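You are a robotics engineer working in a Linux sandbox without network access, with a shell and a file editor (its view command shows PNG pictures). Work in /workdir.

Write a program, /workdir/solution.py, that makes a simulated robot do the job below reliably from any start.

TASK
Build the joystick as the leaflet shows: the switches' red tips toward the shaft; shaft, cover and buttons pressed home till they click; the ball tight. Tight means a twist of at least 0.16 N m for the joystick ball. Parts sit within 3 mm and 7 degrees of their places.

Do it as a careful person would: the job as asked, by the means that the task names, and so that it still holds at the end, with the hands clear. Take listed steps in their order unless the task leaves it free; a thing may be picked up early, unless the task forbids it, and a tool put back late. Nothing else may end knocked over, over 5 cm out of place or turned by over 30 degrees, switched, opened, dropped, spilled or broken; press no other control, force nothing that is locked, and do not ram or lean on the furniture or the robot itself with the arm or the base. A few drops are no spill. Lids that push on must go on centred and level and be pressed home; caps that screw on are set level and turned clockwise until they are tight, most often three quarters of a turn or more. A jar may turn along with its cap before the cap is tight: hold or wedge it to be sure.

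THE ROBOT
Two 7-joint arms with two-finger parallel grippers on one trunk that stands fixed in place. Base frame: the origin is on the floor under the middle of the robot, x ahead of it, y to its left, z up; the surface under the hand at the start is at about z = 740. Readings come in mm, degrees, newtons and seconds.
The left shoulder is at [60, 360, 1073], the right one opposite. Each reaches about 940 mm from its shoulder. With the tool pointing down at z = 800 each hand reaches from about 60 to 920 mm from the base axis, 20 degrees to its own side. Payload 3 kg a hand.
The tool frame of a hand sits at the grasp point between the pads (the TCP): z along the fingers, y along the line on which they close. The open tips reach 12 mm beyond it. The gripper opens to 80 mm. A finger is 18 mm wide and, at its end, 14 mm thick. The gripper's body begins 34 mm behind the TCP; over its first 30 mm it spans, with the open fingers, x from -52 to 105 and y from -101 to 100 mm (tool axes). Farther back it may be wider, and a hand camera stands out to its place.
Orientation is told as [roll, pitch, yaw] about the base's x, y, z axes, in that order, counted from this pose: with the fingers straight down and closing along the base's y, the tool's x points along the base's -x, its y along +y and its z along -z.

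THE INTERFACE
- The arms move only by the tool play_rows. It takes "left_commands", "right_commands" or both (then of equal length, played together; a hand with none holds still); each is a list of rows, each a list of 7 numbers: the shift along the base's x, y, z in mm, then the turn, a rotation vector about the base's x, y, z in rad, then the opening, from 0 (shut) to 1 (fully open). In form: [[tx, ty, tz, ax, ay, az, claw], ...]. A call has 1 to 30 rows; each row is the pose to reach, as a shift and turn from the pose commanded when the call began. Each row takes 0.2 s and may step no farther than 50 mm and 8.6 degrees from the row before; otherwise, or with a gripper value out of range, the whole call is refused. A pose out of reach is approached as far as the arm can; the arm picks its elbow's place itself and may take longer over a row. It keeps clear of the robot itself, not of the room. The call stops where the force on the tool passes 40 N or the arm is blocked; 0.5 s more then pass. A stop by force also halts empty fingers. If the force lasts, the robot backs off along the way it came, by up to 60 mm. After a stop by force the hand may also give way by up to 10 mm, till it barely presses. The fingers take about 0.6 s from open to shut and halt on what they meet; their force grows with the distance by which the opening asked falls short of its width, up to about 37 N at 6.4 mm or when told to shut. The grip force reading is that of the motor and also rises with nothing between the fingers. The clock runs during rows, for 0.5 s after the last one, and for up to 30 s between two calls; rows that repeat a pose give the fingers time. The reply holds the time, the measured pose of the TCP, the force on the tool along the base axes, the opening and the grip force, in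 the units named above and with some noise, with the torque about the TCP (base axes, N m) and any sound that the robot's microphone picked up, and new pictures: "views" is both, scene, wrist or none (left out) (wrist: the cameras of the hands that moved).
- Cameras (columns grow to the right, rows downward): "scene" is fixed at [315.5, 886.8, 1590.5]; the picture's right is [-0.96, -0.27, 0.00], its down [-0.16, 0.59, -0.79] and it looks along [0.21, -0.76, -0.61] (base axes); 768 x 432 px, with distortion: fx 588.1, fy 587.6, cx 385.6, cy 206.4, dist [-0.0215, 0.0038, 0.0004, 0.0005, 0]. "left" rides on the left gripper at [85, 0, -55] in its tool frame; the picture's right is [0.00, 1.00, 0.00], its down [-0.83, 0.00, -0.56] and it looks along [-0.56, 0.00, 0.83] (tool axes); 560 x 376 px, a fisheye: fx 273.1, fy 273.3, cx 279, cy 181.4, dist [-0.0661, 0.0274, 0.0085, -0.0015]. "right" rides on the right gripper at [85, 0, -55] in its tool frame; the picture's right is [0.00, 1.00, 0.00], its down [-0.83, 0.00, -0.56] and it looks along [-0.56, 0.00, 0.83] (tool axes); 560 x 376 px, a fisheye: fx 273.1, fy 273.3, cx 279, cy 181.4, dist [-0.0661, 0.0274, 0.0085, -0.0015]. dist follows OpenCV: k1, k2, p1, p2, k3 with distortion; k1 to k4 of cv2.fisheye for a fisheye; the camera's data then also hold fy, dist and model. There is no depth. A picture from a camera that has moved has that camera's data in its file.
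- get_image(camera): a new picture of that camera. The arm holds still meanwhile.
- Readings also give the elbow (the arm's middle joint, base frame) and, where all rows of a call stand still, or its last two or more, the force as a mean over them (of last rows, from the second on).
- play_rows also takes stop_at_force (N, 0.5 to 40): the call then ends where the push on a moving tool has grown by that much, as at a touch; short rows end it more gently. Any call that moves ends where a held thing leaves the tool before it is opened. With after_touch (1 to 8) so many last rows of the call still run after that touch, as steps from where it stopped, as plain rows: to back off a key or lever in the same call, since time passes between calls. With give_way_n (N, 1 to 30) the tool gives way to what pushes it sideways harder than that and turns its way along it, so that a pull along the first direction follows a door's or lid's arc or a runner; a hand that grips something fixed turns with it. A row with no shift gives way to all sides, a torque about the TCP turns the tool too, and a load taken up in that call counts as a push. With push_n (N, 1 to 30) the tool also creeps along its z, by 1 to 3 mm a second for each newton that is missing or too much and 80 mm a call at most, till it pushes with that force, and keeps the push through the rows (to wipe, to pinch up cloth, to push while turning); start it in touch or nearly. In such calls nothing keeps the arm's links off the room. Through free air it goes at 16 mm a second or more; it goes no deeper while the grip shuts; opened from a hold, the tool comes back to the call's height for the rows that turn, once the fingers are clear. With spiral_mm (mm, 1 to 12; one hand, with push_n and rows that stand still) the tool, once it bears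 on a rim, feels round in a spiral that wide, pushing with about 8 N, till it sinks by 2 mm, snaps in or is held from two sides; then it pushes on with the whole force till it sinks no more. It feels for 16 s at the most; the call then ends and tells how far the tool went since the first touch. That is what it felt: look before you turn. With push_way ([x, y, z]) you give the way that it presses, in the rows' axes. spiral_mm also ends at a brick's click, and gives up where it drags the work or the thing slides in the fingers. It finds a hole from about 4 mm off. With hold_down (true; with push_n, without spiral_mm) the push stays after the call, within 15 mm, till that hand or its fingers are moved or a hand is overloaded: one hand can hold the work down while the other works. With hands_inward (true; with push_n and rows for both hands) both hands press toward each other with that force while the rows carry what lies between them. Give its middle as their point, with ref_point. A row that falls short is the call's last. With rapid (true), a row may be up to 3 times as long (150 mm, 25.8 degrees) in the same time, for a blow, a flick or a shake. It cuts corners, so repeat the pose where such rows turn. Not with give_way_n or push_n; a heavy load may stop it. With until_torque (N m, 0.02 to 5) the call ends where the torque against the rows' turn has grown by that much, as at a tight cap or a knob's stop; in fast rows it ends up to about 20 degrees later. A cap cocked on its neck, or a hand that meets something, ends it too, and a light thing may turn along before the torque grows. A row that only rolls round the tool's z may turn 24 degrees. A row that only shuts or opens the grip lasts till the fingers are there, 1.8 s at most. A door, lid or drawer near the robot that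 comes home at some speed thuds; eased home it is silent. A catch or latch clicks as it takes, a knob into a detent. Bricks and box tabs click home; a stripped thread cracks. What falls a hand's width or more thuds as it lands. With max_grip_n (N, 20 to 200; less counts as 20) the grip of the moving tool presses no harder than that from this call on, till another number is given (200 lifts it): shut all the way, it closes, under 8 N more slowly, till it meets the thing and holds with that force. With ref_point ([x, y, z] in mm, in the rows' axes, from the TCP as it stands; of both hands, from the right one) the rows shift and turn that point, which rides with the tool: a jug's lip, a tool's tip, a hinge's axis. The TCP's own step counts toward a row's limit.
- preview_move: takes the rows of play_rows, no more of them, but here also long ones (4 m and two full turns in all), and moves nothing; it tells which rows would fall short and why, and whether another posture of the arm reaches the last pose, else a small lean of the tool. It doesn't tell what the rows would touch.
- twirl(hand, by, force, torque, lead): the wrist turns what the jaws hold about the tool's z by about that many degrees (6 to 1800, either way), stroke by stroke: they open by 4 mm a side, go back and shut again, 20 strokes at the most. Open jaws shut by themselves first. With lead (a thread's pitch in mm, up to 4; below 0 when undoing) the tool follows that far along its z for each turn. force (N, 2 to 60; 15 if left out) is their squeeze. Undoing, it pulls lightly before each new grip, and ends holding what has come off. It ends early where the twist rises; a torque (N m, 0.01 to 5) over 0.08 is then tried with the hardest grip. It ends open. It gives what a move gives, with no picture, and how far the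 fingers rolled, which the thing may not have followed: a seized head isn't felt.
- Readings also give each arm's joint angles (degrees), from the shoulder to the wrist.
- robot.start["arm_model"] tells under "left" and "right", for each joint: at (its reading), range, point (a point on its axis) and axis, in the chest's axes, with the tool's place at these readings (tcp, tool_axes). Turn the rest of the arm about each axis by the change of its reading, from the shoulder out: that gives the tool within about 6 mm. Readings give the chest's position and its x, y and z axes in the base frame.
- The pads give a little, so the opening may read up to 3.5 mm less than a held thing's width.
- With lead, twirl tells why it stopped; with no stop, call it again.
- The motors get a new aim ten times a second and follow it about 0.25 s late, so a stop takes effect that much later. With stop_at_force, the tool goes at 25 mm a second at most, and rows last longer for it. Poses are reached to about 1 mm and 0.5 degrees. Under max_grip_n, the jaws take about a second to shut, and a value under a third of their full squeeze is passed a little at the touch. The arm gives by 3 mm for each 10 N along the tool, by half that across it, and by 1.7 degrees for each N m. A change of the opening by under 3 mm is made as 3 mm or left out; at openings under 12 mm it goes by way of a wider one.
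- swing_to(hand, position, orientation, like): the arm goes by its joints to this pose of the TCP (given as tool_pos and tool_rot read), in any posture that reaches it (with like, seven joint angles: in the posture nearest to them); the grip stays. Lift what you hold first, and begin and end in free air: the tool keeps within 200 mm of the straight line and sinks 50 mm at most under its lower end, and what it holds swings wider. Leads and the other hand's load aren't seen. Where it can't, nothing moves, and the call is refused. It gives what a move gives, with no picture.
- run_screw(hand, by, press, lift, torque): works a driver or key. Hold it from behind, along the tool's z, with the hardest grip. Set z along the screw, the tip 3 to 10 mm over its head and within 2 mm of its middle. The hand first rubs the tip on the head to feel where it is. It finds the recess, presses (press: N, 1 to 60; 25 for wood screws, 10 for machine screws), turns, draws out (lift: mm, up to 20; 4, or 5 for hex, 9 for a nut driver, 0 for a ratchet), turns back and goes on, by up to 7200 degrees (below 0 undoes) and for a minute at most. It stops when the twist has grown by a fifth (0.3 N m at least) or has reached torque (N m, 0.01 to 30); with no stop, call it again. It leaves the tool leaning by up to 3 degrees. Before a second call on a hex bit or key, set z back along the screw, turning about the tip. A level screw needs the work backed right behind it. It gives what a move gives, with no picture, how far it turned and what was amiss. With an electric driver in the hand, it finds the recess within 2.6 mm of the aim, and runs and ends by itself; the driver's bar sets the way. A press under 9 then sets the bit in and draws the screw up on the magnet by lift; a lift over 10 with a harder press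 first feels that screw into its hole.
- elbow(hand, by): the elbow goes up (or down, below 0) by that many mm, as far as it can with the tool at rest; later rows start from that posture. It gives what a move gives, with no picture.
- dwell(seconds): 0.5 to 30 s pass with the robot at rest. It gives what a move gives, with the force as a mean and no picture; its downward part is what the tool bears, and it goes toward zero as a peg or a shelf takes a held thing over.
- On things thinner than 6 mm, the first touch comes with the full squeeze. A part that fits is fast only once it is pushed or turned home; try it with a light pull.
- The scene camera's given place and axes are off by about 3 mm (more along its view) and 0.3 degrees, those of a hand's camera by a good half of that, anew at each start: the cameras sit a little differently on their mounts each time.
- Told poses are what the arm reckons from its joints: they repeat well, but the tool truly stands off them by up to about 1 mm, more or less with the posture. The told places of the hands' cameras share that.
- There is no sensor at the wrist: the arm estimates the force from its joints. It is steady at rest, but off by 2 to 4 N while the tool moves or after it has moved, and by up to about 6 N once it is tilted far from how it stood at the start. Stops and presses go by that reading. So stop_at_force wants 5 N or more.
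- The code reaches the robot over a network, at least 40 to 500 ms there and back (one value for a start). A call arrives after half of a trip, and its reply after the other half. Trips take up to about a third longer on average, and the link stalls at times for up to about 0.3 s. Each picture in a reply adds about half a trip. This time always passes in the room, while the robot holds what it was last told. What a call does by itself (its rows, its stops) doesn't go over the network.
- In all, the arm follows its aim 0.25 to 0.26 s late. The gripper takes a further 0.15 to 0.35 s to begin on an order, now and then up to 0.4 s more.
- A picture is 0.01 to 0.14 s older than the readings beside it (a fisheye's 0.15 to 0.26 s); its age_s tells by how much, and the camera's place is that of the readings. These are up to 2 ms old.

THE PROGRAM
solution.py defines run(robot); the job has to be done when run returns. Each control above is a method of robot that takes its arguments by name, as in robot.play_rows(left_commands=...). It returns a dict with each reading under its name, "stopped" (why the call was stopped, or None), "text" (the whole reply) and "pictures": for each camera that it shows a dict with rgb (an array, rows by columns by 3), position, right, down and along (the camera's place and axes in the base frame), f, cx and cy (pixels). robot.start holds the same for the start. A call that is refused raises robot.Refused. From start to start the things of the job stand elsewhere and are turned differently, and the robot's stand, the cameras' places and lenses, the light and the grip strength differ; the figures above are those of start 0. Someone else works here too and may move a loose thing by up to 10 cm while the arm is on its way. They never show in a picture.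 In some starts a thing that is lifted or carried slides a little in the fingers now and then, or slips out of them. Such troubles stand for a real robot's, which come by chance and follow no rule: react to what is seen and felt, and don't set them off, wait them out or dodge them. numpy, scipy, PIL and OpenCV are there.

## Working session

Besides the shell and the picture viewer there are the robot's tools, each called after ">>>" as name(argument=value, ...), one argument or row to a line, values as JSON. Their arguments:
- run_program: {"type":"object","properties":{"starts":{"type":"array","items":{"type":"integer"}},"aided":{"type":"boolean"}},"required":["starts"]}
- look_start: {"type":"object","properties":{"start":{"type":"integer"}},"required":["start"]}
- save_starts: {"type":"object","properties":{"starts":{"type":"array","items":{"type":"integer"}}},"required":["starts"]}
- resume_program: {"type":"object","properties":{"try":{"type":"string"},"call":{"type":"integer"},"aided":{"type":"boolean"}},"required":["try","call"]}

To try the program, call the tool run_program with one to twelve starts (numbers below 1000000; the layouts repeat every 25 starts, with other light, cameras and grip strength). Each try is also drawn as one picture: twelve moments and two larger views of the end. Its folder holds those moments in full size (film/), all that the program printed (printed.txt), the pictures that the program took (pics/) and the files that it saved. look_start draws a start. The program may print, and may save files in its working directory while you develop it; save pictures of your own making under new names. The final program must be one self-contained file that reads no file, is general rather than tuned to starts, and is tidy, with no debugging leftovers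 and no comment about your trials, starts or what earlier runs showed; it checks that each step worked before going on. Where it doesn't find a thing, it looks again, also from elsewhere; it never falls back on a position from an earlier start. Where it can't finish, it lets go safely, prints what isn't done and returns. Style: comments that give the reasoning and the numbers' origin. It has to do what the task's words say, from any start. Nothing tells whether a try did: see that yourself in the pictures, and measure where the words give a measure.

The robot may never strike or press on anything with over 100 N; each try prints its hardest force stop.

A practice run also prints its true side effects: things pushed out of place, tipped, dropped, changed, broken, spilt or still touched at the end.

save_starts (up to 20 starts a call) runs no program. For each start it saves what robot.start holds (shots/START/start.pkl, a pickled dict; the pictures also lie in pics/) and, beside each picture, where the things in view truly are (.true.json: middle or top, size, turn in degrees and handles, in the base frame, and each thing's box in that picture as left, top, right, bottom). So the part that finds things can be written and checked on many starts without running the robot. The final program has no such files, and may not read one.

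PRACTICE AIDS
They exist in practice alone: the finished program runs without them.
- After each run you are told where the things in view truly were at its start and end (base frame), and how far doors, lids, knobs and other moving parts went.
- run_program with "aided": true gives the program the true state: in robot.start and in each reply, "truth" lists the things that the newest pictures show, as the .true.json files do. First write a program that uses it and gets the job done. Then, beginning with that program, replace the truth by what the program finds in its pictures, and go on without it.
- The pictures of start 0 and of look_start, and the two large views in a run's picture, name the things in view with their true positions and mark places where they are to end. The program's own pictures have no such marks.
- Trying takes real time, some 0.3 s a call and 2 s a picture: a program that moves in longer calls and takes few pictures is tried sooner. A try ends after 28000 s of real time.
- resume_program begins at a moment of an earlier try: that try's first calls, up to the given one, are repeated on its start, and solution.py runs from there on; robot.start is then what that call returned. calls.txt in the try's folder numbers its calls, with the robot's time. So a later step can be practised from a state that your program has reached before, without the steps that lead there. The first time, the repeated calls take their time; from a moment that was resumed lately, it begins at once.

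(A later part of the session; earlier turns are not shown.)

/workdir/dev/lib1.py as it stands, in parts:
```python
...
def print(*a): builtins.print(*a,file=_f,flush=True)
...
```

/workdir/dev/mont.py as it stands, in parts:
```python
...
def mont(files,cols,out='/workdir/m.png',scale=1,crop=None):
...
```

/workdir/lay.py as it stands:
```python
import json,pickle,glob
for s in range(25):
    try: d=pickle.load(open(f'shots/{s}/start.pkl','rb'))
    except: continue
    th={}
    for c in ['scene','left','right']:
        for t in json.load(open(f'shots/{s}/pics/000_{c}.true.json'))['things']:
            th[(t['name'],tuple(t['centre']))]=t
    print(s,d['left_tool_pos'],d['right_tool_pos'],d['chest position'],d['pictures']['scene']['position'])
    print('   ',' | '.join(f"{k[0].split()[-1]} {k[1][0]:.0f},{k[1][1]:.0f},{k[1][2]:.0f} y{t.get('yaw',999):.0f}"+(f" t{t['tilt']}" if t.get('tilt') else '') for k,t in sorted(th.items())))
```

```bash
cd /workdir; cat dev/meas2.py; cat dev/meas3.py; cat dev/stats.py; cat dev/mont.py; cat dev/show.py; cat solution.py; python3 lay.py | head -80
```

```text
from meas import *
log=pickle.load(open('runs/005_start0/log.pkl','rb'))
cal=pickle.load(open('dev/cal0.pkl','rb')); C={k:v for k,v in cal.items() if k[0]=='c'}
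def V(s): return [p for n,p,r in log if n.startswith(s)]
def rect(a,b,z,o=(0,0),k=10,trim=1.5):
    o=np.array([*o,0]); return [seg(o+[a,-b,z],o+[a,b,z],[1,0,0],k,trim),seg(o+[-a,-b,z],o+[-a,b,z],[-1,0,0],k,trim),seg(o+[-a,b,z],o+[a,b,z],[0,1,0],k,trim),seg(o+[-a,-b,z],o+[a,-b,z],[0,-1,0],k,trim)]
def mk(fn):
    def m(x,c):
        R=rz(x.get('yaw',0)); o=np.array([x['x'],x['y'],0]); l=fn(x,(c.pos-o)@R)
        P,T,N=cat([e[:3] for e in l]); kind=np.concatenate([[e[3] if len(e)>3 else 0]*len(e[0]) for e in l])
        P=P@R.T+o;T=T@R.T;N=N@R.T; v=c.pos-P; v/=np.linalg.norm(v,axis=1)[:,None]; d=np.sum(v*N,1)
        return P,T,N,np.where(kind==0,1,np.where(kind>0,d>0.2,d<0.0))*1.0
    return m
def front(l): return [(*e,1) for e in l]
def back(l): return [(*e,-1) for e in l]
def sides(e,r0,z0,r1,z1):
    d=np.hypot(e[0],e[1]); a=np.arctan2(e[1],e[0]); l=[]
    for s in(1,-1):
        b=a+s*np.arccos(min(1,r0/d)); n=np.array([np.cos(b),np.sin(b),0]); l.append(seg(n*r0+[0,0,z0],n*r1+[0,0,z1],n))
    return l
sh=[np.zeros((2,2,3),np.uint8)]
if __name__=='__main__':
  print('pcb'); solve(V('base'),mk(lambda x,e:rect(x['a'],x['b'],x['z'],trim=6)),dict(x=630,y=-130,yaw=0,a=45,b=68,z=754,**C),['x','y','yaw','a','b','z'],show=sh,sc=1.2); del sh[2:]
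  print('switch'); solve(V('sw'),mk(lambda x,e:rect(x['a'],x['b'],x['z'])+front(rect(x['a'],x['b'],x['zm']))+front(rect(x['a'],x['b'],x['z0']))),dict(x=498,y=-168,yaw=-47,a=14,b=8,z=751,zm=746,z0=740,**C),['x','y','yaw','a','b','z','zm','z0'],show=sh,ws=(4,3,3,2,2,1.5))
  for n,x,y,r,ri,z in [('sleeve',535,-407,7.5,5,752.5),('bush',774,-78,10,5,754)]:
    print(n); solve(V(n),mk(lambda x,e:[circ([0,0,x['z']],x['r']),circ([0,0,x['z']],x['ri'],24)]+front([circ([0,0,x['z0']],x['r'])])),dict(x=x,y=y,r=r,ri=ri,z=z,z0=740,**C),['x','y','r','ri','z','z0'],show=sh)
  print('washer'); solve(V('washer'),mk(lambda x,e:back([circ([0,0,x['z']],x['r'])])+front([circ([0,0,x['z0']],x['r'])])+front([circ([0,0,x['z']],x['ri'],24)])+back([circ([0,0,x['z0']],x['ri'],24)])),dict(x=702,y=-324,r=17.5,ri=5,z=754,z0=751,**C),['x','y','r','ri','z','z0'],show=sh)
  print('shaft'); solve(V('shaft'),mk(lambda x,e:[circ([0,0,x['z']],x['r'])]+sides(e,x['rs'],770,x['rs'],795)+rect(x['a'],x['a'],x['zb'],trim=5)),dict(x=721,y=-264,yaw=-108,r=14,z=754,rs=4.5,a=22,zb=751,**C),['x','y','yaw','r','z','rs','a','zb'],show=sh,sc=2.5)
  print('button'); solve(V('button'),mk(lambda x,e:[circ([0,0,x['z']],x['r'])]+sides(e,x['rs'],742,x['rs'],750)+front([circ([0,0,740],x['r0'])])),dict(x=605,y=16,r=14.5,z=764,rs=11.5,r0=11,**C),['x','y','r','z','rs','r0'],show=sh)
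  mont(sh[1:],7)
from meas2 import *
Z={'c%d'%i:0 for i in range(6)}
pr={'c0':2,'c1':2,'c2':2,'c3':.2,'c4':.2,'c5':.2}
fn=mk(lambda x,e:rect(x['a'],x['b'],x['z'],trim=6)+[circ([x['cx'],0,x['zc']],x['rc']),circ([x['cx'],0,x['zc']],x['ri'],24),circ([x['hx'],x['hy'],x['z']],x['rh']),circ([x['hx'],-x['hy'],x['z']],x['rh'])]+front([circ([x['cx'],0,x['z']],x['rc'])]))
x=dict(x=757,y=111,yaw=81,a=76,b=53,z=774,cx=-25,zc=787,rc=20,ri=7,hx=45,hy=22,rh=12,**Z)
x=solve(V('cover'),fn,x,['x','y','yaw','z','zc','hx','hy','c0','c1','c2'],ws=(8,6,5,4),prior=pr)
x=solve(V('cover'),fn,x,[k for k in x],ws=(4,3,2,2,1.5),prior=pr,show=sh,sc=1.5)
solve(V('sleeve'),mk(lambda x,e:[circ([0,0,x['z']],x['r']),circ([0,0,x['z']],x['ri'],24)]),dict(x=535,y=-406.6,r=7.7,ri=5,z=752.9,**C),['x','y','r','ri','z'],ws=(2,1.5,1.5))
cc=np.array([C['c%d'%i]*(1 if i<3 else np.pi/180) for i in range(6)])
def side(p,o,zr,w=20):
    c=Cam(p,cc); d=np.array([*o,0])-c.pos; u=np.array([d[1],-d[0],0]); u/=np.linalg.norm(u)
    im=c.plane([*o,zr[1]],u,[0,0,-1],(-w,w),(0,zr[1]-zr[0]),0.125)[...,::-1].copy()
    for z in range(zr[0],zr[1],5): cv2.line(im,(0,(zr[1]-z)*8),(20,(zr[1]-z)*8),(255,255,0)); cv2.putText(im,str(z),(20,(zr[1]-z)*8+4),0,0.4,(255,255,0))
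    return im
mont(sh[1:4],3,out='m2.png')
mont([side(V('shaft_-18_-20')[0],(721.44,-263.94),(745,820)),side(V('shaft_72_-20')[0],(721.44,-263.94),(745,820)),side(V('button_20_-15')[0],(604.9,16.2),(725,785)),side(V('base_0_0')[0],(721.44,-263.94),(735,820)),side(V('base_180_0')[0],(604.9,16.2),(725,785))],5)
mont([cv2.imread('m2.png'),cv2.imread('m.png')],1)
from meas import *
import json
def truth(s):
    th={}
    for c in ['scene','left','right']:
        for t in json.load(open(f'shots/{s}/pics/000_{c}.true.json'))['things']: th[(t['name'],tuple(t['centre']))]=t
    return list(th.values())
if __name__=='__main__':
  ims=[]
  for s in range(25):
    d=pickle.load(open(f'shots/{s}/start.pkl','rb')); th=truth(s)
    far=[]; sh=[t for t in th if t['name']=='joystick shaft'][0]['centre']
    P=[t for t in th if t['name'].split()[-1] in('switch','bush','washer','sleeve','shaft','cover','button','ball')]
    for t in P:
        c=t['centre']; r=np.hypot(c[0]-60,c[1]+360); l=np.hypot(c[0]-60,c[1]-360)
        if r>785: far.append(f"{t['name'].split()[-1]} {r:.0f}/{l:.0f}")
    ds=min(np.hypot(t['centre'][0]-sh[0],t['centre'][1]-sh[1]) for t in P if t['name'] not in('joystick shaft','dust washer'))
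    dm=min(np.hypot(a['centre'][0]-b['centre'][0],a['centre'][1]-b['centre'][1]) for a in P for b in P if a is not b)
    print(s,f'toshaft {ds:.0f} min {dm:.0f}',far)
    b=[t['centre'] for t in th if 'base' in t['name']]
    if b and len(ims)<12:
        im=Cam(d['pictures']['right']).plane([b[0][0],b[0][1],740],[0,-1,0],[-1,0,0],(-400,560),(-340,340),2)[...,::-1].copy()
        for k in range(-400,560,100): cv2.line(im,((k+400)//2,0),((k+400)//2,10),(255,255,0))
        for k in range(-300,340,100): cv2.line(im,(0,(k+340)//2),(10,(k+340)//2),(255,255,0))
        cv2.putText(im,str(s),(20,30),0,0.6,(255,0,255));ims.append(im)
  mont(ims,4)
import sys,cv2,numpy as np
def mont(files,cols,out='/workdir/m.png',scale=1,crop=None):
    ims=[]
    for f in files:
        im=cv2.imread(f) if isinstance(f,str) else f
        if crop: im=im[crop[1]:crop[3],crop[0]:crop[2]]
        if scale!=1: im=cv2.resize(im,None,fx=scale,fy=scale,interpolation=cv2.INTER_CUBIC if scale>1 else cv2.INTER_AREA)
        im=im.copy()
        if isinstance(f,str): cv2.putText(im,f.split('/')[-1],(4,14),0,0.45,(255,0,255),1)
        ims.append(im)
    h=max(i.shape[0] for i in ims); w=max(i.shape[1] for i in ims)
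    ims=[cv2.copyMakeBorder(i,0,h-i.shape[0],0,w-i.shape[1],0) for i in ims]
    while len(ims)%cols: ims.append(np.zeros_like(ims[0]))
    cv2.imwrite(out,np.vstack([np.hstack(ims[i:i+cols]) for i in range(0,len(ims),cols)]))
if __name__=='__main__':
    mont(sys.argv[3:],int(sys.argv[1]),scale=float(sys.argv[2]))
import sys,pickle; sys.path.insert(0,'/workdir/dev')
from mont import mont
R=sys.argv[1]; log=pickle.load(open(R+'/log.pkl','rb'))
mont([f'{R}/x_{n}.png' for n,_,_ in log],int(sys.argv[2]),scale=float(sys.argv[3]),crop=eval(sys.argv[4]))
import numpy as np, cv2, pickle, builtins
from scipy.spatial.transform import Rotation as Rot
_f=open('log.txt','w')
def print(*a): builtins.print(*a,file=_f,flush=True)
R0=np.diag([-1.,1.,-1.])
def rpy2R(r): return Rot.from_euler('xyz',r,degrees=True).as_matrix()@R0
def ori(yaw=0,pitch=0,roll=0): return rpy2R([roll,pitch,yaw])
CAM=np.array([85.,0,-55]); ALONG=np.array([-0.562,0,0.827])
class Arm:
    def __init__(s,robot,side,log):
        s.robot=robot; s.side=side; s.log=log; s.take(robot.start)
        s.claw=min(1,s.w/80); s.sync()
    def sync(s): s.c=s.p.copy(); s.C=s.R.copy()
    def take(s,r):
        s.r=r; s.p=np.array(r[s.side+'_tool_pos']); s.R=rpy2R(r[s.side+'_tool_rot']); s.w=r[s.side+'_width']; s.F=np.array(r[s.side+'_contact_force'])
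        return r
    def say(s):
        r=s.r
        print(s.side[0],r['clock'],s.p.tolist(),'e',(s.p-s.c).round(1).tolist(),np.degrees(Rot.from_matrix(s.R@s.C.T).as_rotvec()).round(1).tolist(),'w',s.w,r[s.side+'_finger_force'],'F',s.F.tolist(),'Mz',r[s.side+'_moment'][2],r['stopped'] or '',*[l for l in r['text'].split('\n') if not l.startswith(('left_','right_','clock','chest','stopped')) and 'joints allow' not in l])
    def play(s,rows,**k):
        k.setdefault('views','none')
        r=s.take(s.robot.play_rows(**{s.side+'_commands':[[float(v) for v in x] for x in rows]},**k))
        s.c=s.c+rows[-1][:3]; s.C=Rot.from_rotvec(rows[-1][3:6]).as_matrix()@s.C
        s.say()
        if r['stopped'] or 'push_n' in k or np.linalg.norm(s.p-s.c)>3: s.sync()
        return r
    def go(s,p=None,R=None,claw=None,step=40,**k):
        p=s.c if p is None else np.array(p,float); R=s.C if R is None else R
        if claw is not None: s.claw=claw
        while True:
            d=p-s.c; rv=Rot.from_matrix(R@s.C.T).as_rotvec()
            n=int(max(1,np.ceil(np.linalg.norm(d)/step),np.ceil(np.degrees(np.linalg.norm(rv))/8)))
            m=min(n,30)
            r=s.play([[*(d*i/n),*(rv*i/n),s.claw] for i in range(1,m+1)],**k)
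            if m==n or r['stopped']: return r
    def shot(s,name):
        r=s.robot.get_image(camera=s.side); p=r['pictures'][s.side]
        s.log.append((name,p,{k:v for k,v in r.items() if k!='pictures'}))
        cv2.imwrite(f'x_{name}.png',p['rgb'][...,::-1])
        pickle.dump(s.log,open('log.pkl','wb'))
        return p
    def grip(s,claw,**k):
        s.claw=claw; return s.play([[0,0,0,0,0,0,claw]]*3,**k)
    def up(s,z,**k): return s.go([s.c[0],s.c[1],z],**k)
    def push(s,f,n=10,**k): return s.play([[0,0,0,0,0,0,s.claw]]*n,push_n=f,**k)
def run(robot):
    log=[]; L=Arm(robot,'left',log); A=Arm(robot,'right',log)
    L.go([520,150,1060]); A.go([520,-250,1000],ori())
    R=ori(-90,-56); L.go(np.array([520,90,1040])-R@CAM,R)
    L.shot('side'); A.go(R=ori(90),claw=0.5); L.shot('front'); A.go(R=ori(0),claw=0); A.go([520,-130,1030]); L.shot('close'); A.go([520,-130,1060],ori(90)); L.shot('close2')
    A.go([520,-300,1050],ori(0),claw=1); L.go([450,330,1050],ori())
    b=np.array([680,-130,740])
    for y in (260,90,-80,-230):
        R=ori(0,20); A.go(b+[-120,y,310]-R@CAM,R); A.shot(f's{y}')
    for y in (-150,0,150):
        R=ori(0,0); A.go(b+[-20,y,270]-R@CAM,R); A.shot(f't{y}')
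0 [515.9, 97.8, 1059.2] [518.2, -429.0, 1051.7] [-0.2, 0.1, 1073.0] [ 315.5  886.8 1590.5]
    adapter 600,275,748 y-98 | bush 774,-78,747 y-137 | washer 702,-324,752 y-108 | button 536,125,754 y123 | button 605,16,754 y-77 | ball 562,214,756 y61 | base 630,-130,750 y-90 | cover 757,111,763 y81 | shaft 721,-264,777 y-108 | switch 498,-168,745 y-47 | switch 612,77,745 y-50 | switch 641,-324,745 y133 | switch 747,-156,745 y49 | block 712,-294,745 y-108 | tin 695,275,750 y-70 | sleeve 535,-407,746 y177
1 [483.6, -39.0, 998.2] [415.6, -486.3, 1077.9] [0.2, -0.1, 1073.0] [ 324.6  477.8 1413.2]
    adapter 600,175,748 y-98 | bush 450,-436,747 y-112 | washer 634,-423,752 y-97 | button 516,-72,754 y101 | button 584,98,754 y-107 | ball 472,-302,756 y70 | base 630,-230,750 y-90 | cover 724,-32,763 y25 | shaft 641,-360,777 y-97 | switch 458,-178,745 y8 | switch 497,-432,745 y-42 | switch 547,-528,745 y-7 | switch 754,-389,745 y109 | tin 695,175,750 y-70 | sleeve 531,-270,746 y155 | ear 510,252,741 y999
2 [515.7, 133.8, 1051.2] [594.2, -350.2, 1008.3] [-0.0, 0.0, 1072.7] [ 371.1  535.1 1461.7]
    adapter 650,275,748 y-98 | bush 657,29,747 y108 | washer 639,-326,752 y-97 | button 502,127,754 y-66 | button 531,-138,754 y114 | ball 575,-257,756 y-15 | base 680,-130,750 y-90 | cover 729,123,763 y-170 | shaft 646,-263,777 y-97 | switch 506,-84,745 y-4 | switch 542,-406,745 y89 | switch 556,-6,745 y140 | switch 583,-178,745 y-65 | block 643,-294,745 y-97 | sleeve 564,-355,746 y-15 | ear 560,352,741 y999
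3 [651.8, -11.0, 1071.2] [414.5, -435.8, 985.5] [0.3, 0.1, 1072.9] [ 556.3 -279.4 1776.3]
    adapter 700,125,748 y-98 | bush 572,-248,747 y86 | washer 759,-509,752 y-90 | button 836,-182,754 y-178 | button 855,-243,754 y-179 | ball 612,-439,756 y-66 | cover 796,1,763 y21 | shaft 759,-446,777 y-90 | switch 578,-316,745 y-132 | switch 643,-35,745 y-7 | switch 654,-507,745 y-120 | switch 827,-289,745 y-83 | tin 795,125,750 y-70 | sleeve 850,-361,746 y-73 | ear 610,202,741 y999 | side 708,202,741 y999
4 [607.7, -16.1, 1039.0] [404.8, -458.0, 1078.1] [-0.1, 0.3, 1073.0] [ 365.3 -487.6 1707.2]
    adapter 650,175,748 y-98 | bush 553,-308,747 y143 | washer 629,-470,752 y-113 | button 488,-54,754 y-138 | button 495,39,754 y-5 | ball 506,-148,756 y-139 | base 680,-230,750 y-90 | cover 727,2,763 y-90 | shaft 653,-412,777 y-113 | switch 540,-76,745 y116 | switch 582,-174,745 y-47 | switch 585,-251,745 y-137 | switch 809,-383,745 y120 | tin 745,175,750 y-70 | sleeve 524,-432,746 y165 | ear 560,252,741 y999
5 [408.3, -40.2, 1072.4] [351.9, -383.0, 1072.4] [0.2, -0.0, 1073.1] [ 101.9  742.2 1592.5]
    adapter 600,175,748 y-98 | bush 446,-422,747 y138 | washer 695,-422,752 y-94 | button 577,-103,754 y99 | button 671,-102,754 y35 | ball 738,-238,756 y36 | base 630,-230,750 y-90 | cover 598,48,763 y-178 | shaft 699,-359,777 y-94 | switch 440,-233,745 y143 | switch 523,-261,745 y-98 | switch 525,-157,745 y131 | switch 740,-508,745 y-44 | sleeve 637,-538,746 y43
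6 [542.4, 15.0, 1017.6] [462.5, -350.3, 1075.5] [-0.1, -0.2, 1073.0] [ 182.6  864.2 1504.2]
    adapter 600,175,748 y-98 | bush 791,-201,747 y1 | washer 638,-447,752 y-74 | button 440,30,754 y134 | button 483,-432,754 y51 | ball 681,-87,756 y-1 | cover 560,36,763 y94 | shaft 621,-386,777 y-74 | switch 417,-83,745 y-117 | switch 526,-281,745 y-54 | switch 714,-340,745 y-67 | switch 766,-305,745 y173 | tin 695,175,750 y-70 | sleeve 499,-228,746 y25 | ear 510,252,741 y999 | side 608,252,741 y999
7 [482.8, 49.1, 983.7] [482.5, -393.1, 1047.3] [0.1, -0.1, 1073.1] [ 687.8  618.2 1394.4]
    adapter 750,275,748 y-98 | bush 736,-332,747 y126 | washer 803,-310,752 y-85 | button 643,-39,754 y38 | button 784,1,754 y87 | ball 621,98,756 y-43 | base 780,-130,750 y-90 | cover 840,124,763 y-65 | shaft 798,-247,777 y-85 | switch 593,-246,745 y34 | switch 600,-319,745 y93 | switch 689,-308,745 y-54 | switch 921,-218,745 y121 | sleeve 613,-108,746 y69 | ear 660,352,741 y999
8 [617.3, -19.6, 1088.1] [366.7, -432.6, 1063.0] [0.1, -0.0, 1072.9] [ 371.8 -250.4 1811.1]
    adapter 600,225,748 y-98 | bush 503,-387,747 y-26 | washer 582,-416,752 y-103 | button 473,-6,754 y2 | button 502,84,754 y-149 | ball 518,-89,756 y50 | base 630,-180,750 y-90 | cover 700,11,763 y-165 | shaft 596,-355,777 y-103 | switch 454,-183,745 y-57 | switch 468,-471,745 y1 | switch 646,-295,745 y118 | switch 778,-397,745 y151 | block 589,-385,745 y-103 | tin 695,225,750 y-70 | sleeve 710,-383,746 y-17
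9 [505.0, 137.2, 1007.9] [526.2, -298.0, 1086.5] [-0.2, -0.1, 1073.0] [ 507.8 -180.7 1808.8]
    adapter 750,275,748 y-98 | bush 791,-461,747 y-164 | washer 786,-362,752 y-124 | button 614,-7,754 y-87 | button 884,-68,754 y51 | ball 590,-121,756 y-153 | cover 714,151,763 y-93 | shaft 821,-310,777 y-124 | switch 669,13,745 y-79 | switch 671,-221,745 y-14 | switch 706,-343,745 y-22 | switch 879,-148,745 y-46 | sleeve 585,-253,746 y-149 | wall 613,460,741 y999 | ear 660,352,741 y999 | side 758,352,741 y999
10 [516.8, 16.4, 1011.0] [375.9, -388.1, 1010.5] [-0.1, -0.1, 1073.0] [ 555.4  504.1 1468.4]
    adapter 750,225,748 y-98 | bush 690,-152,747 y150 | washer 849,-407,752 y-124 | button 625,-209,754 y-85 | button 896,-107,754 y153 | ball 606,11,756 y83 | base 780,-180,750 y-90 | cover 792,32,763 y-126 | shaft 884,-355,777 y-124 | switch 573,-256,745 y150 | switch 646,-324,745 y1 | switch 715,-363,745 y-174 | switch 775,-310,745 y151 | sleeve 672,-408,746 y-5 | ear 660,302,741 y999
11 [645.1, -2.6, 1003.8] [485.8, -477.3, 990.3] [0.0, 0.0, 1072.9] [ 409.1 -326.8 1759.3]
    adapter 650,175,748 y-98 | bush 754,-99,747 y93 | washer 731,-427,752 y-74 | button 498,62,754 y164 | button 586,-228,754 y-180 | ball 502,-162,756 y66 | base 680,-230,750 y-90 | cover 624,22,763 y122 | shaft 713,-367,777 y-74 | switch 571,-100,745 y158 | switch 640,-395,745 y-152 | switch 661,-503,745 y-109 | switch 820,-343,745 y-102 | block 722,-397,745 y-74 | tin 745,175,750 y-70 | sleeve 556,-274,746 y160
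12 [481.8, 57.8, 1017.8] [489.4, -354.2, 1025.8] [0.0, 0.0, 1072.9] [ 376.   -89.5 1770.5]
    adapter 600,275,748 y-98 | bush 540,-288,747 y107 | washer 693,-319,752 y-83 | button 473,-82,754 y67 | button 745,-84,754 y177 | ball 514,-21,756 y170 | base 630,-130,750 y-90 | cover 634,92,763 y88 | shaft 685,-256,777 y-83 | switch 584,-238,745 y-93 | switch 643,-20,745 y-22 | switch 747,-154,745 y-165 | switch 752,-346,745 y-129 | block 689,-287,745 y-83 | sleeve 536,-168,746 y77 | ear 510,352,741 y999
13 [407.2, 44.6, 1062.0] [404.1, -464.5, 1023.1] [0.1, 0.1, 1073.0] [ 556.4  407.5 1550.5]
    bush 650,-437,747 y-21 | washer 901,-453,752 y-55 | button 617,76,754 y29 | button 692,-87,754 y180 | ball 601,-331,756 y-64 | cover 830,-24,763 y-45 | shaft 866,-401,777 y-55 | switch 579,-146,745 y-53 | switch 670,-252,745 y-55 | switch 735,-339,745 y172 | switch 879,-194,745 y-155 | sleeve 584,-422,746 y-134
14 [480.4, 66.2, 985.9] [529.1, -300.8, 1053.5] [-0.1, 0.1, 1073.0] [ 528.6 -280.  1788.8]
    adapter 700,175,748 y-98 | bush 575,-474,747 y-100 | washer 831,-469,752 y-65 | button 596,25,754 y76 | button 756,68,754 y83 | ball 860,-131,756 y-79 | base 730,-230,750 y-90 | cover 721,-32,763 y-172 | shaft 805,-412,777 y-65 | switch 606,-31,745 y101 | switch 624,-437,745 y-70 | switch 641,-144,745 y-94 | switch 847,-192,745 y98 | sleeve 637,-188,746 y-25 | ear 610,252,741 y999 | side 708,252,741 y999
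15 [521.7, 167.5, 998.0] [561.1, -377.8, 988.8] [-0.0, -0.2, 1072.8] [ 533.4  417.6 1611.3]
    adapter 700,275,748 y-98 | bush 850,-200,747 y-46 | washer 747,-352,752 y-92 | button 544,-95,754 y-34 | button 744,212,754 y-31 | ball 606,99,756 y59 | cover 814,61,763 y85 | shaft 749,-289,777 y-92 | switch 598,-42,745 y-74 | switch 601,-108,745 y38 | switch 694,-469,745 y134 | switch 837,-79,745 y24 | block 748,-321,745 y-92 | sleeve 677,-356,746 y4 | ear 610,352,741 y999 | side 708,352,741 y999
16 [603.0, 14.1, 1048.9] [485.5, -400.8, 1083.3] [-0.1, -0.1, 1073.0] [ 684.4  542.4 1360. ]
    adapter 650,175,748 y-98 | bush 797,-224,747 y167 | washer 783,-436,752 y-87 | button 564,-49,754 y-77 | button 565,28,754 y-37 | ball 625,-20,756 y-55 | cover 778,-11,763 y-116 | shaft 779,-374,777 y-87 | switch 475,-175,745 y116 | switch 482,-316,745 y-165 | switch 595,-453,745 y94 | switch 846,-193,745 y-72 | tin 745,175,750 y-70 | sleeve 582,-232,746 y-178 | ear 560,252,741 y999 | side 658,252,741 y999
17 [562.5, 108.3, 1087.5] [458.5, -280.9, 986.3] [0.1, 0.2, 1072.9] [ 354.5 -235.6 1741.2]
    adapter 700,275,748 y-98 | bush 821,-141,747 y131 | washer 786,-323,752 y-104 | button 702,59,754 y163 | button 836,-88,754 y20 | ball 631,-96,756 y98 | base 730,-130,750 y-90 | cover 839,88,763 y43 | shaft 801,-261,777 y-104 | switch 518,15,745 y163 | switch 598,-401,745 y134 | switch 617,-264,745 y-4 | switch 640,-14,745 y-79 | block 793,-292,745 y-104 | sleeve 608,-143,746 y52 | ear 610,352,741 y999
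18 [628.9, 37.1, 979.7] [499.2, -413.3, 1056.7] [0.1, 0.1, 1073.1] [ 435.8 -356.6 1718.9]
    adapter 650,275,748 y-98 | bush 520,-308,747 y43 | washer 783,-225,752 y-101 | button 568,108,754 y77 | button 583,-298,754 y132 | ball 662,0,756 y-61 | base 680,-130,750 y-90 | cover 765,128,763 y94 | shaft 795,-163,777 y-101 | switch 494,-54,745 y136 | switch 514,-155,745 y-93 | switch 591,-185,745 y-99 | switch 662,-374,745 y130 | block 789,-194,745 y-101 | tin 745,275,750 y-70 | sleeve 811,-373,746 y38
19 [627.9, 109.6, 1057.1] [540.5, -326.1, 990.7] [-0.0, -0.2, 1073.1] [ 514.6 -121.8 1789.1]
    adapter 700,275,748 y-98 | bush 533,-25,747 y-66 | washer 857,-289,752 y-93 | button 604,-19,754 y90 | button 631,137,754 y-134 | ball 554,-243,756 y-141 | base 730,-130,750 y-90 | cover 797,63,763 y-135 | shaft 860,-227,777 y-93 | switch 614,47,745 y86 | switch 626,-202,745 y-131 | switch 633,-332,745 y-134 | switch 817,-350,745 y109 | tin 795,275,750 y-70 | sleeve 691,-372,746 y-113 | ear 610,352,741 y999
20 [648.0, -44.4, 990.4] [465.8, -414.0, 1081.2] [0.2, 0.0, 1073.1] [ 620.1  859.9 1572.7]
    adapter 650,275,748 y-98 | bush 479,-21,747 y94 | washer 683,-361,752 y-88 | button 516,-80,754 y-64 | button 562,-155,754 y79 | ball 815,75,756 y-147 | base 680,-130,750 y-90 | cover 566,112,763 y-111 | shaft 681,-298,777 y-88 | leaflet 927,-233,873 y-107 | switch 526,-16,745 y70 | switch 536,-377,745 y129 | switch 572,-320,745 y-13 | switch 628,-329,745 y86 | block 682,-329,745 y-88 | sleeve 525,-212,746 y176
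21 [408.5, 35.8, 1073.7] [403.5, -366.9, 1049.5] [-0.1, -0.1, 1073.1] [ 223.8  880.4 1499.5]
    bush 563,-232,747 y64 | washer 729,-342,752 y-72 | button 577,24,754 y114 | button 819,-231,754 y-159 | ball 787,-110,756 y-28 | cover 730,61,763 y-88 | shaft 710,-282,777 y-72 | switch 494,-9,745 y-142 | switch 544,-132,745 y-106 | switch 583,-161,745 y95 | switch 629,-327,745 y-170 | block 720,-312,745 y-72 | sleeve 846,-320,746 y-103
22 [515.8, 109.7, 1023.7] [543.4, -416.9, 1012.5] [0.1, -0.1, 1073.1] [ 501.1 -134.4 1758. ]
    adapter 700,275,748 y-98 | bush 524,-82,747 y179 | washer 783,-378,752 y-100 | button 593,-59,754 y52 | button 715,-9,754 y-141 | ball 597,-153,756 y-139 | cover 774,149,763 y-161 | shaft 795,-316,777 y-100 | switch 575,3,745 y-48 | switch 613,58,745 y0 | switch 809,-256,745 y-51 | switch 876,-301,745 y126 | block 789,-347,745 y-100 | sleeve 586,-384,746 y-78 | ear 610,352,741 y999 | side 708,352,741 y999
23 [543.6, -23.9, 997.9] [459.6, -516.8, 991.4] [-0.1, -0.1, 1073.1] [ 485.9 -313.6 1777.1]
    adapter 700,175,748 y-98 | bush 628,-360,747 y1 | washer 739,-458,752 y-60 | button 543,20,754 y-56 | button 821,-103,754 y-169 | ball 811,-341,756 y2 | base 730,-230,750 y-90 | cover 803,27,763 y114 | shaft 707,-403,777 y-60 | switch 532,-326,745 y122 | switch 554,-212,745 y-95 | switch 592,-266,745 y107 | switch 893,-442,745 y-63 | block 723,-430,745 y-60 | sleeve 558,-402,746 y-149 | ear 610,252,741 y999
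24 [480.6, 71.0, 1009.2] [423.1, -368.6, 978.9] [0.0, -0.0, 1072.9] [ 510.9   54.9 1779. ]
    adapter 700,275,748 y-98 | bush 812,-211,747 y-8 | washer 847,-339,752 y-96 | button 612,-226,754 y117 | button 615,136,754 y23 | ball 546,-92,756 y138 | base 730,-130,750 y-90 | cover 753,119,763 y16 | shaft 854,-277,777 y-96 | switch 553,-290,745 y6 | switch 601,-96,745 y92 | switch 663,-7,745 y88 | switch 759,-277,745 y-88 | sleeve 690,-262,746 y153 | ear 610,352,741 y999
```

```bash
cd /workdir; python3 - <<'E'
import sys; sys.path.insert(0,'dev')
from mont import mont
import glob
fs=sorted(glob.glob('runs/011_start2/x_[st]*.png'))
fs=[f for f in fs if 'side' not in f]
print(fs)
mont(fs,3)
E
ls runs/011_start2 runs/005_start0 runs/008_start0 runs/010_start0 | head -150; cat runs/010_start0/log.txt | cut -c1-220 | tail -70
```

```text
['runs/011_start2/x_s-230.png', 'runs/011_start2/x_s-80.png', 'runs/011_start2/x_s260.png', 'runs/011_start2/x_s90.png', 'runs/011_start2/x_t-150.png', 'runs/011_start2/x_t0.png', 'runs/011_start2/x_t150.png']
runs/005_start0:
calls.txt
film
film.png
log.pkl
log.txt
pics
printed.txt
solution.py
x_ball_0_-15.png
x_ball_0_0.png
x_ball_0_34.png
x_base_-45_15.png
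x_base_-90_0.png
x_base_-90_30.png
x_base_0_0.png
x_base_0_34.png
x_base_135_20.png
x_base_180_0.png
x_base_180_30.png
x_base_45_0.png
x_base_90_0.png
x_base_90_34.png
x_bush_20_-12.png
x_bush_20_0.png
x_bush_20_20.png
x_button_20_-15.png
x_button_20_0.png
x_button_20_34.png
x_cover_-99_-20.png
x_cover_-99_0.png
x_cover_-9_-20.png
x_cover_-9_0.png
x_cover_-9_25.png
x_shaft_-18_-20.png
x_shaft_-18_0.png
x_shaft_72_-20.png
x_shaft_72_30.png
x_sleeve_0_-12.png
x_sleeve_0_0.png
x_sleeve_0_34.png
x_sw_-47_-10.png
x_sw_133_-10.png
x_sw_43_0.png
x_sw_43_34.png
x_washer_-18_-10.png
x_washer_-18_30.png
x_washer_72_0.png

runs/008_start0:
calls.txt
film
film.png
log.pkl
log.txt
pics
printed.txt
solution.py
x_ba_down.png
x_ba_grip.png
x_ba_over.png
x_ba_pre.png
x_bt_done.png
x_bt_down.png
x_bt_grip.png
x_bt_over.png
x_bt_pre.png
x_bt_pushed.png
x_co_done.png
x_co_down.png
x_co_grip.png
x_co_lift.png
x_co_over.png
x_co_over2.png
x_co_pre.png
x_co_pushed.png
x_sl_done.png
x_sl_down.png
x_sl_grip.png
x_sl_over.png
x_sl_pre.png
x_wa_done.png
x_wa_down.png
x_wa_grip.png
x_wa_grip2.png
x_wa_over.png
x_wa_pre.png

runs/010_start0:
calls.txt
film
film.png
log.pkl
log.txt
pics
printed.txt
solution.py
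x_done.png
x_tw0.png
x_tw1.png
x_tw2.png

runs/011_start2:
calls.txt
film
film.png
log.pkl
log.txt
pics
printed.txt
solution.py
x_close.png
x_close2.png
x_front.png
x_s-230.png
x_s-80.png
x_s260.png
x_s90.png
x_side.png
x_t-150.png
x_t0.png
x_t150.png
l 434.0 [628.2, -104.1, 832.4] e [0.0, 0.0, 0.0] [0.0, 0.0, 0.0] w 51.0 0.1 F [-0.5, 0.1, -0.3] Mz -0.06 the twist at the wrist rose to the torque asked for fingers rolled: 2.0 strokes: 2
[-0.06, -0.06, -0.06] [-0.3, -0.4, -66.8]
[('joystick cover', [628.0, -128.0, 772.0], -89.0), ('joystick ball', [628.0, -104.0, 828.0], 7.0)]
l 447.4 [628.2, -103.9, 832.3] e [0.0, 0.0, 0.0] [0.0, 0.0, 0.0] w 51.0 0.0 F [-1.5, -0.4, 0.6] Mz -0.01 the twist at the wrist rose to the torque asked for fingers rolled: 2.0 strokes: 2
[0.11, -0.17, -0.01] [-0.2, -0.4, -70.9]
[('joystick cover', [628.0, -128.0, 772.0], -89.0), ('joystick ball', [628.0, -104.0, 828.0], 4.0)]
l 460.8 [628.4, -104.2, 831.9] e [0.0, 0.0, 0.0] [0.0, 0.0, 0.0] w 51.0 0.1 F [-0.6, -0.2, 0.0] Mz 0.06 the twist at the wrist rose to the torque asked for fingers rolled: 1.0 strokes: 2
[0.12, -0.05, 0.06] [-0.2, -0.4, -73.8]
[('joystick cover', [628.0, -128.0, 772.0], -90.0), ('joystick ball', [628.0, -104.0, 827.0], 2.0)]
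l 462.1 [628.5, -103.8, 879.6] e [0.1, 0.4, -0.4] [0.0, 0.0, 0.0] w 56.0 0.1 F [-0.9, -0.7, -0.6] Mz 0.07 
```

View /workdir/m.png

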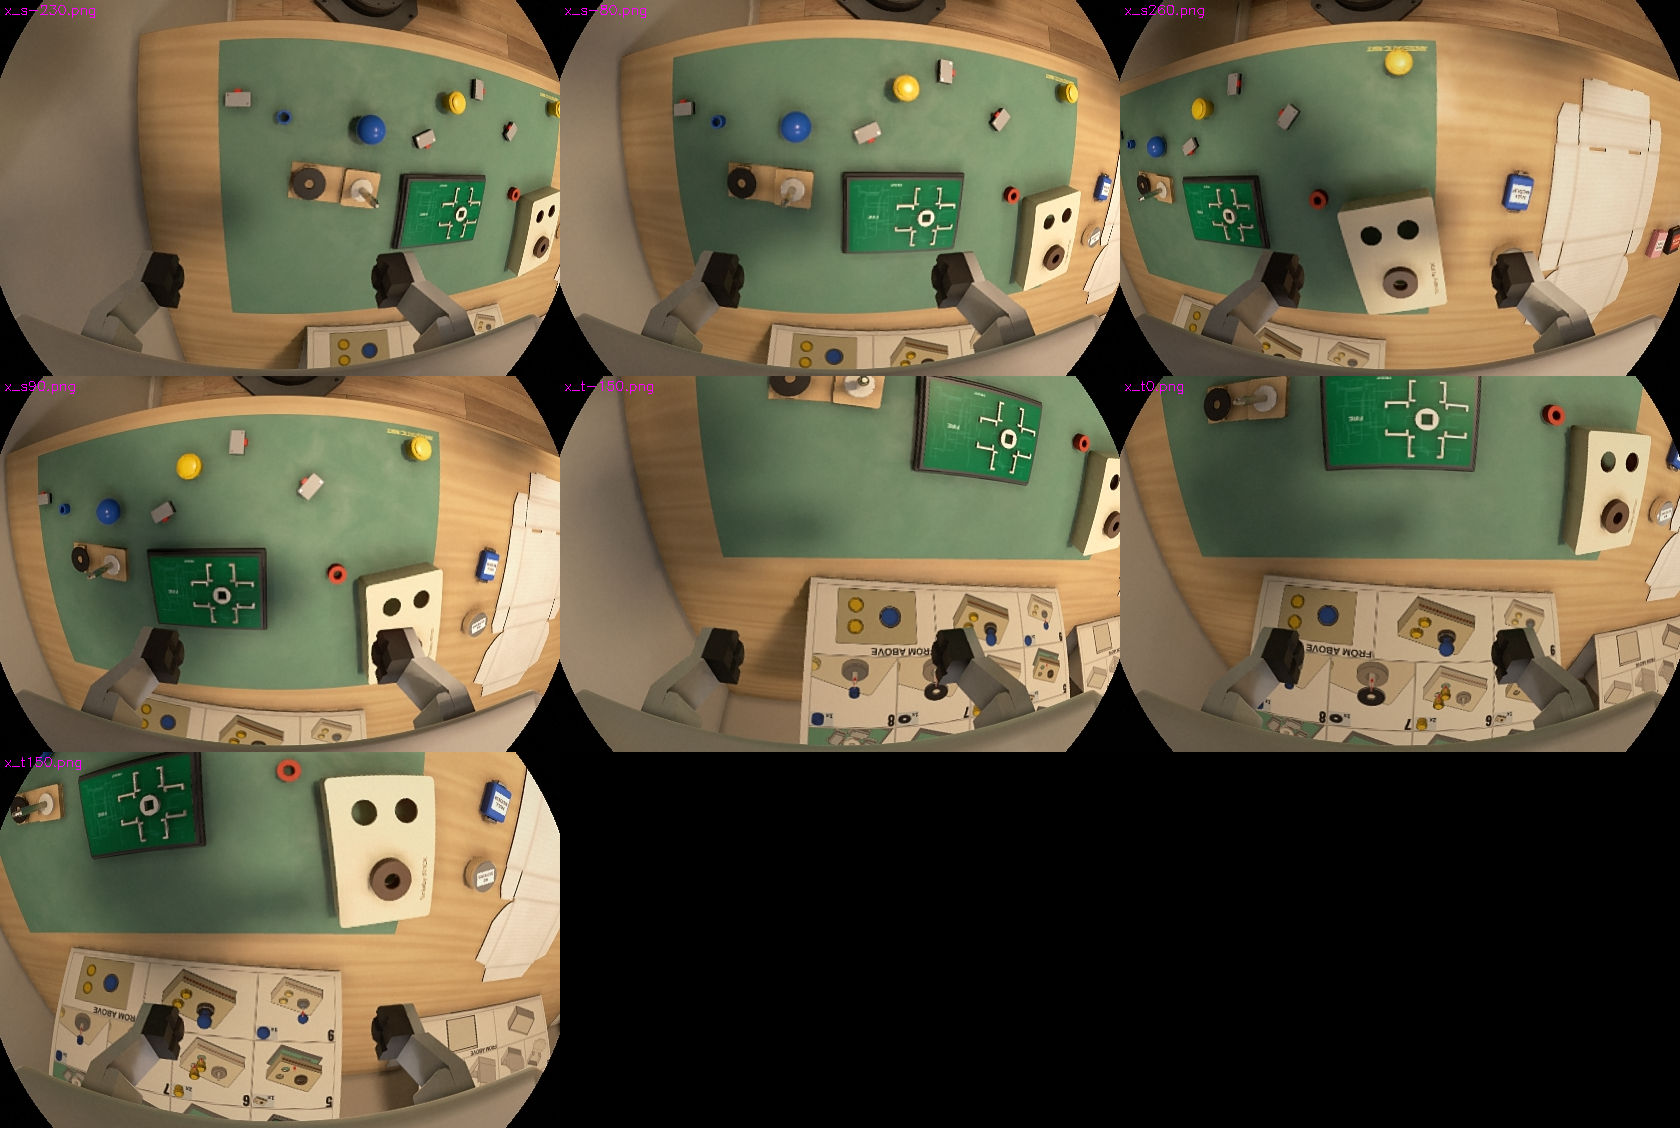

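```bash
cd /workdir; ls runs/006_start0 | grep x_; python3 dev/mont.py 4 0.9 runs/006_start0/x_*.png; cp m.png m2.png;  python3 dev/mont.py 4 0.9 runs/008_start0/x_{ba_grip,ba_over,bt_pre,bt_grip,bt_over,bt_done,co_pre,co_grip,co_over,co_done,sl_pre,sl_grip,sl_over,sl_done,wa_pre,wa_grip2,wa_over,wa_done}.png runs/010_start0/x_done.png
```

```text
x_bu_at.png
x_bu_done.png
x_bu_down.png
x_bu_grip.png
x_bu_lift.png
x_bu_over.png
x_bu_pre.png
x_sh_at.png
x_sh_done.png
x_sh_down.png
x_sh_grip.png
x_sh_lift.png
x_sh_over.png
x_sh_pre.png
x_sh_pushed.png
x_sw_at.png
x_sw_done.png
x_sw_down.png
x_sw_grip.png
x_sw_lift.png
x_sw_over.png
x_sw_pre.png
```

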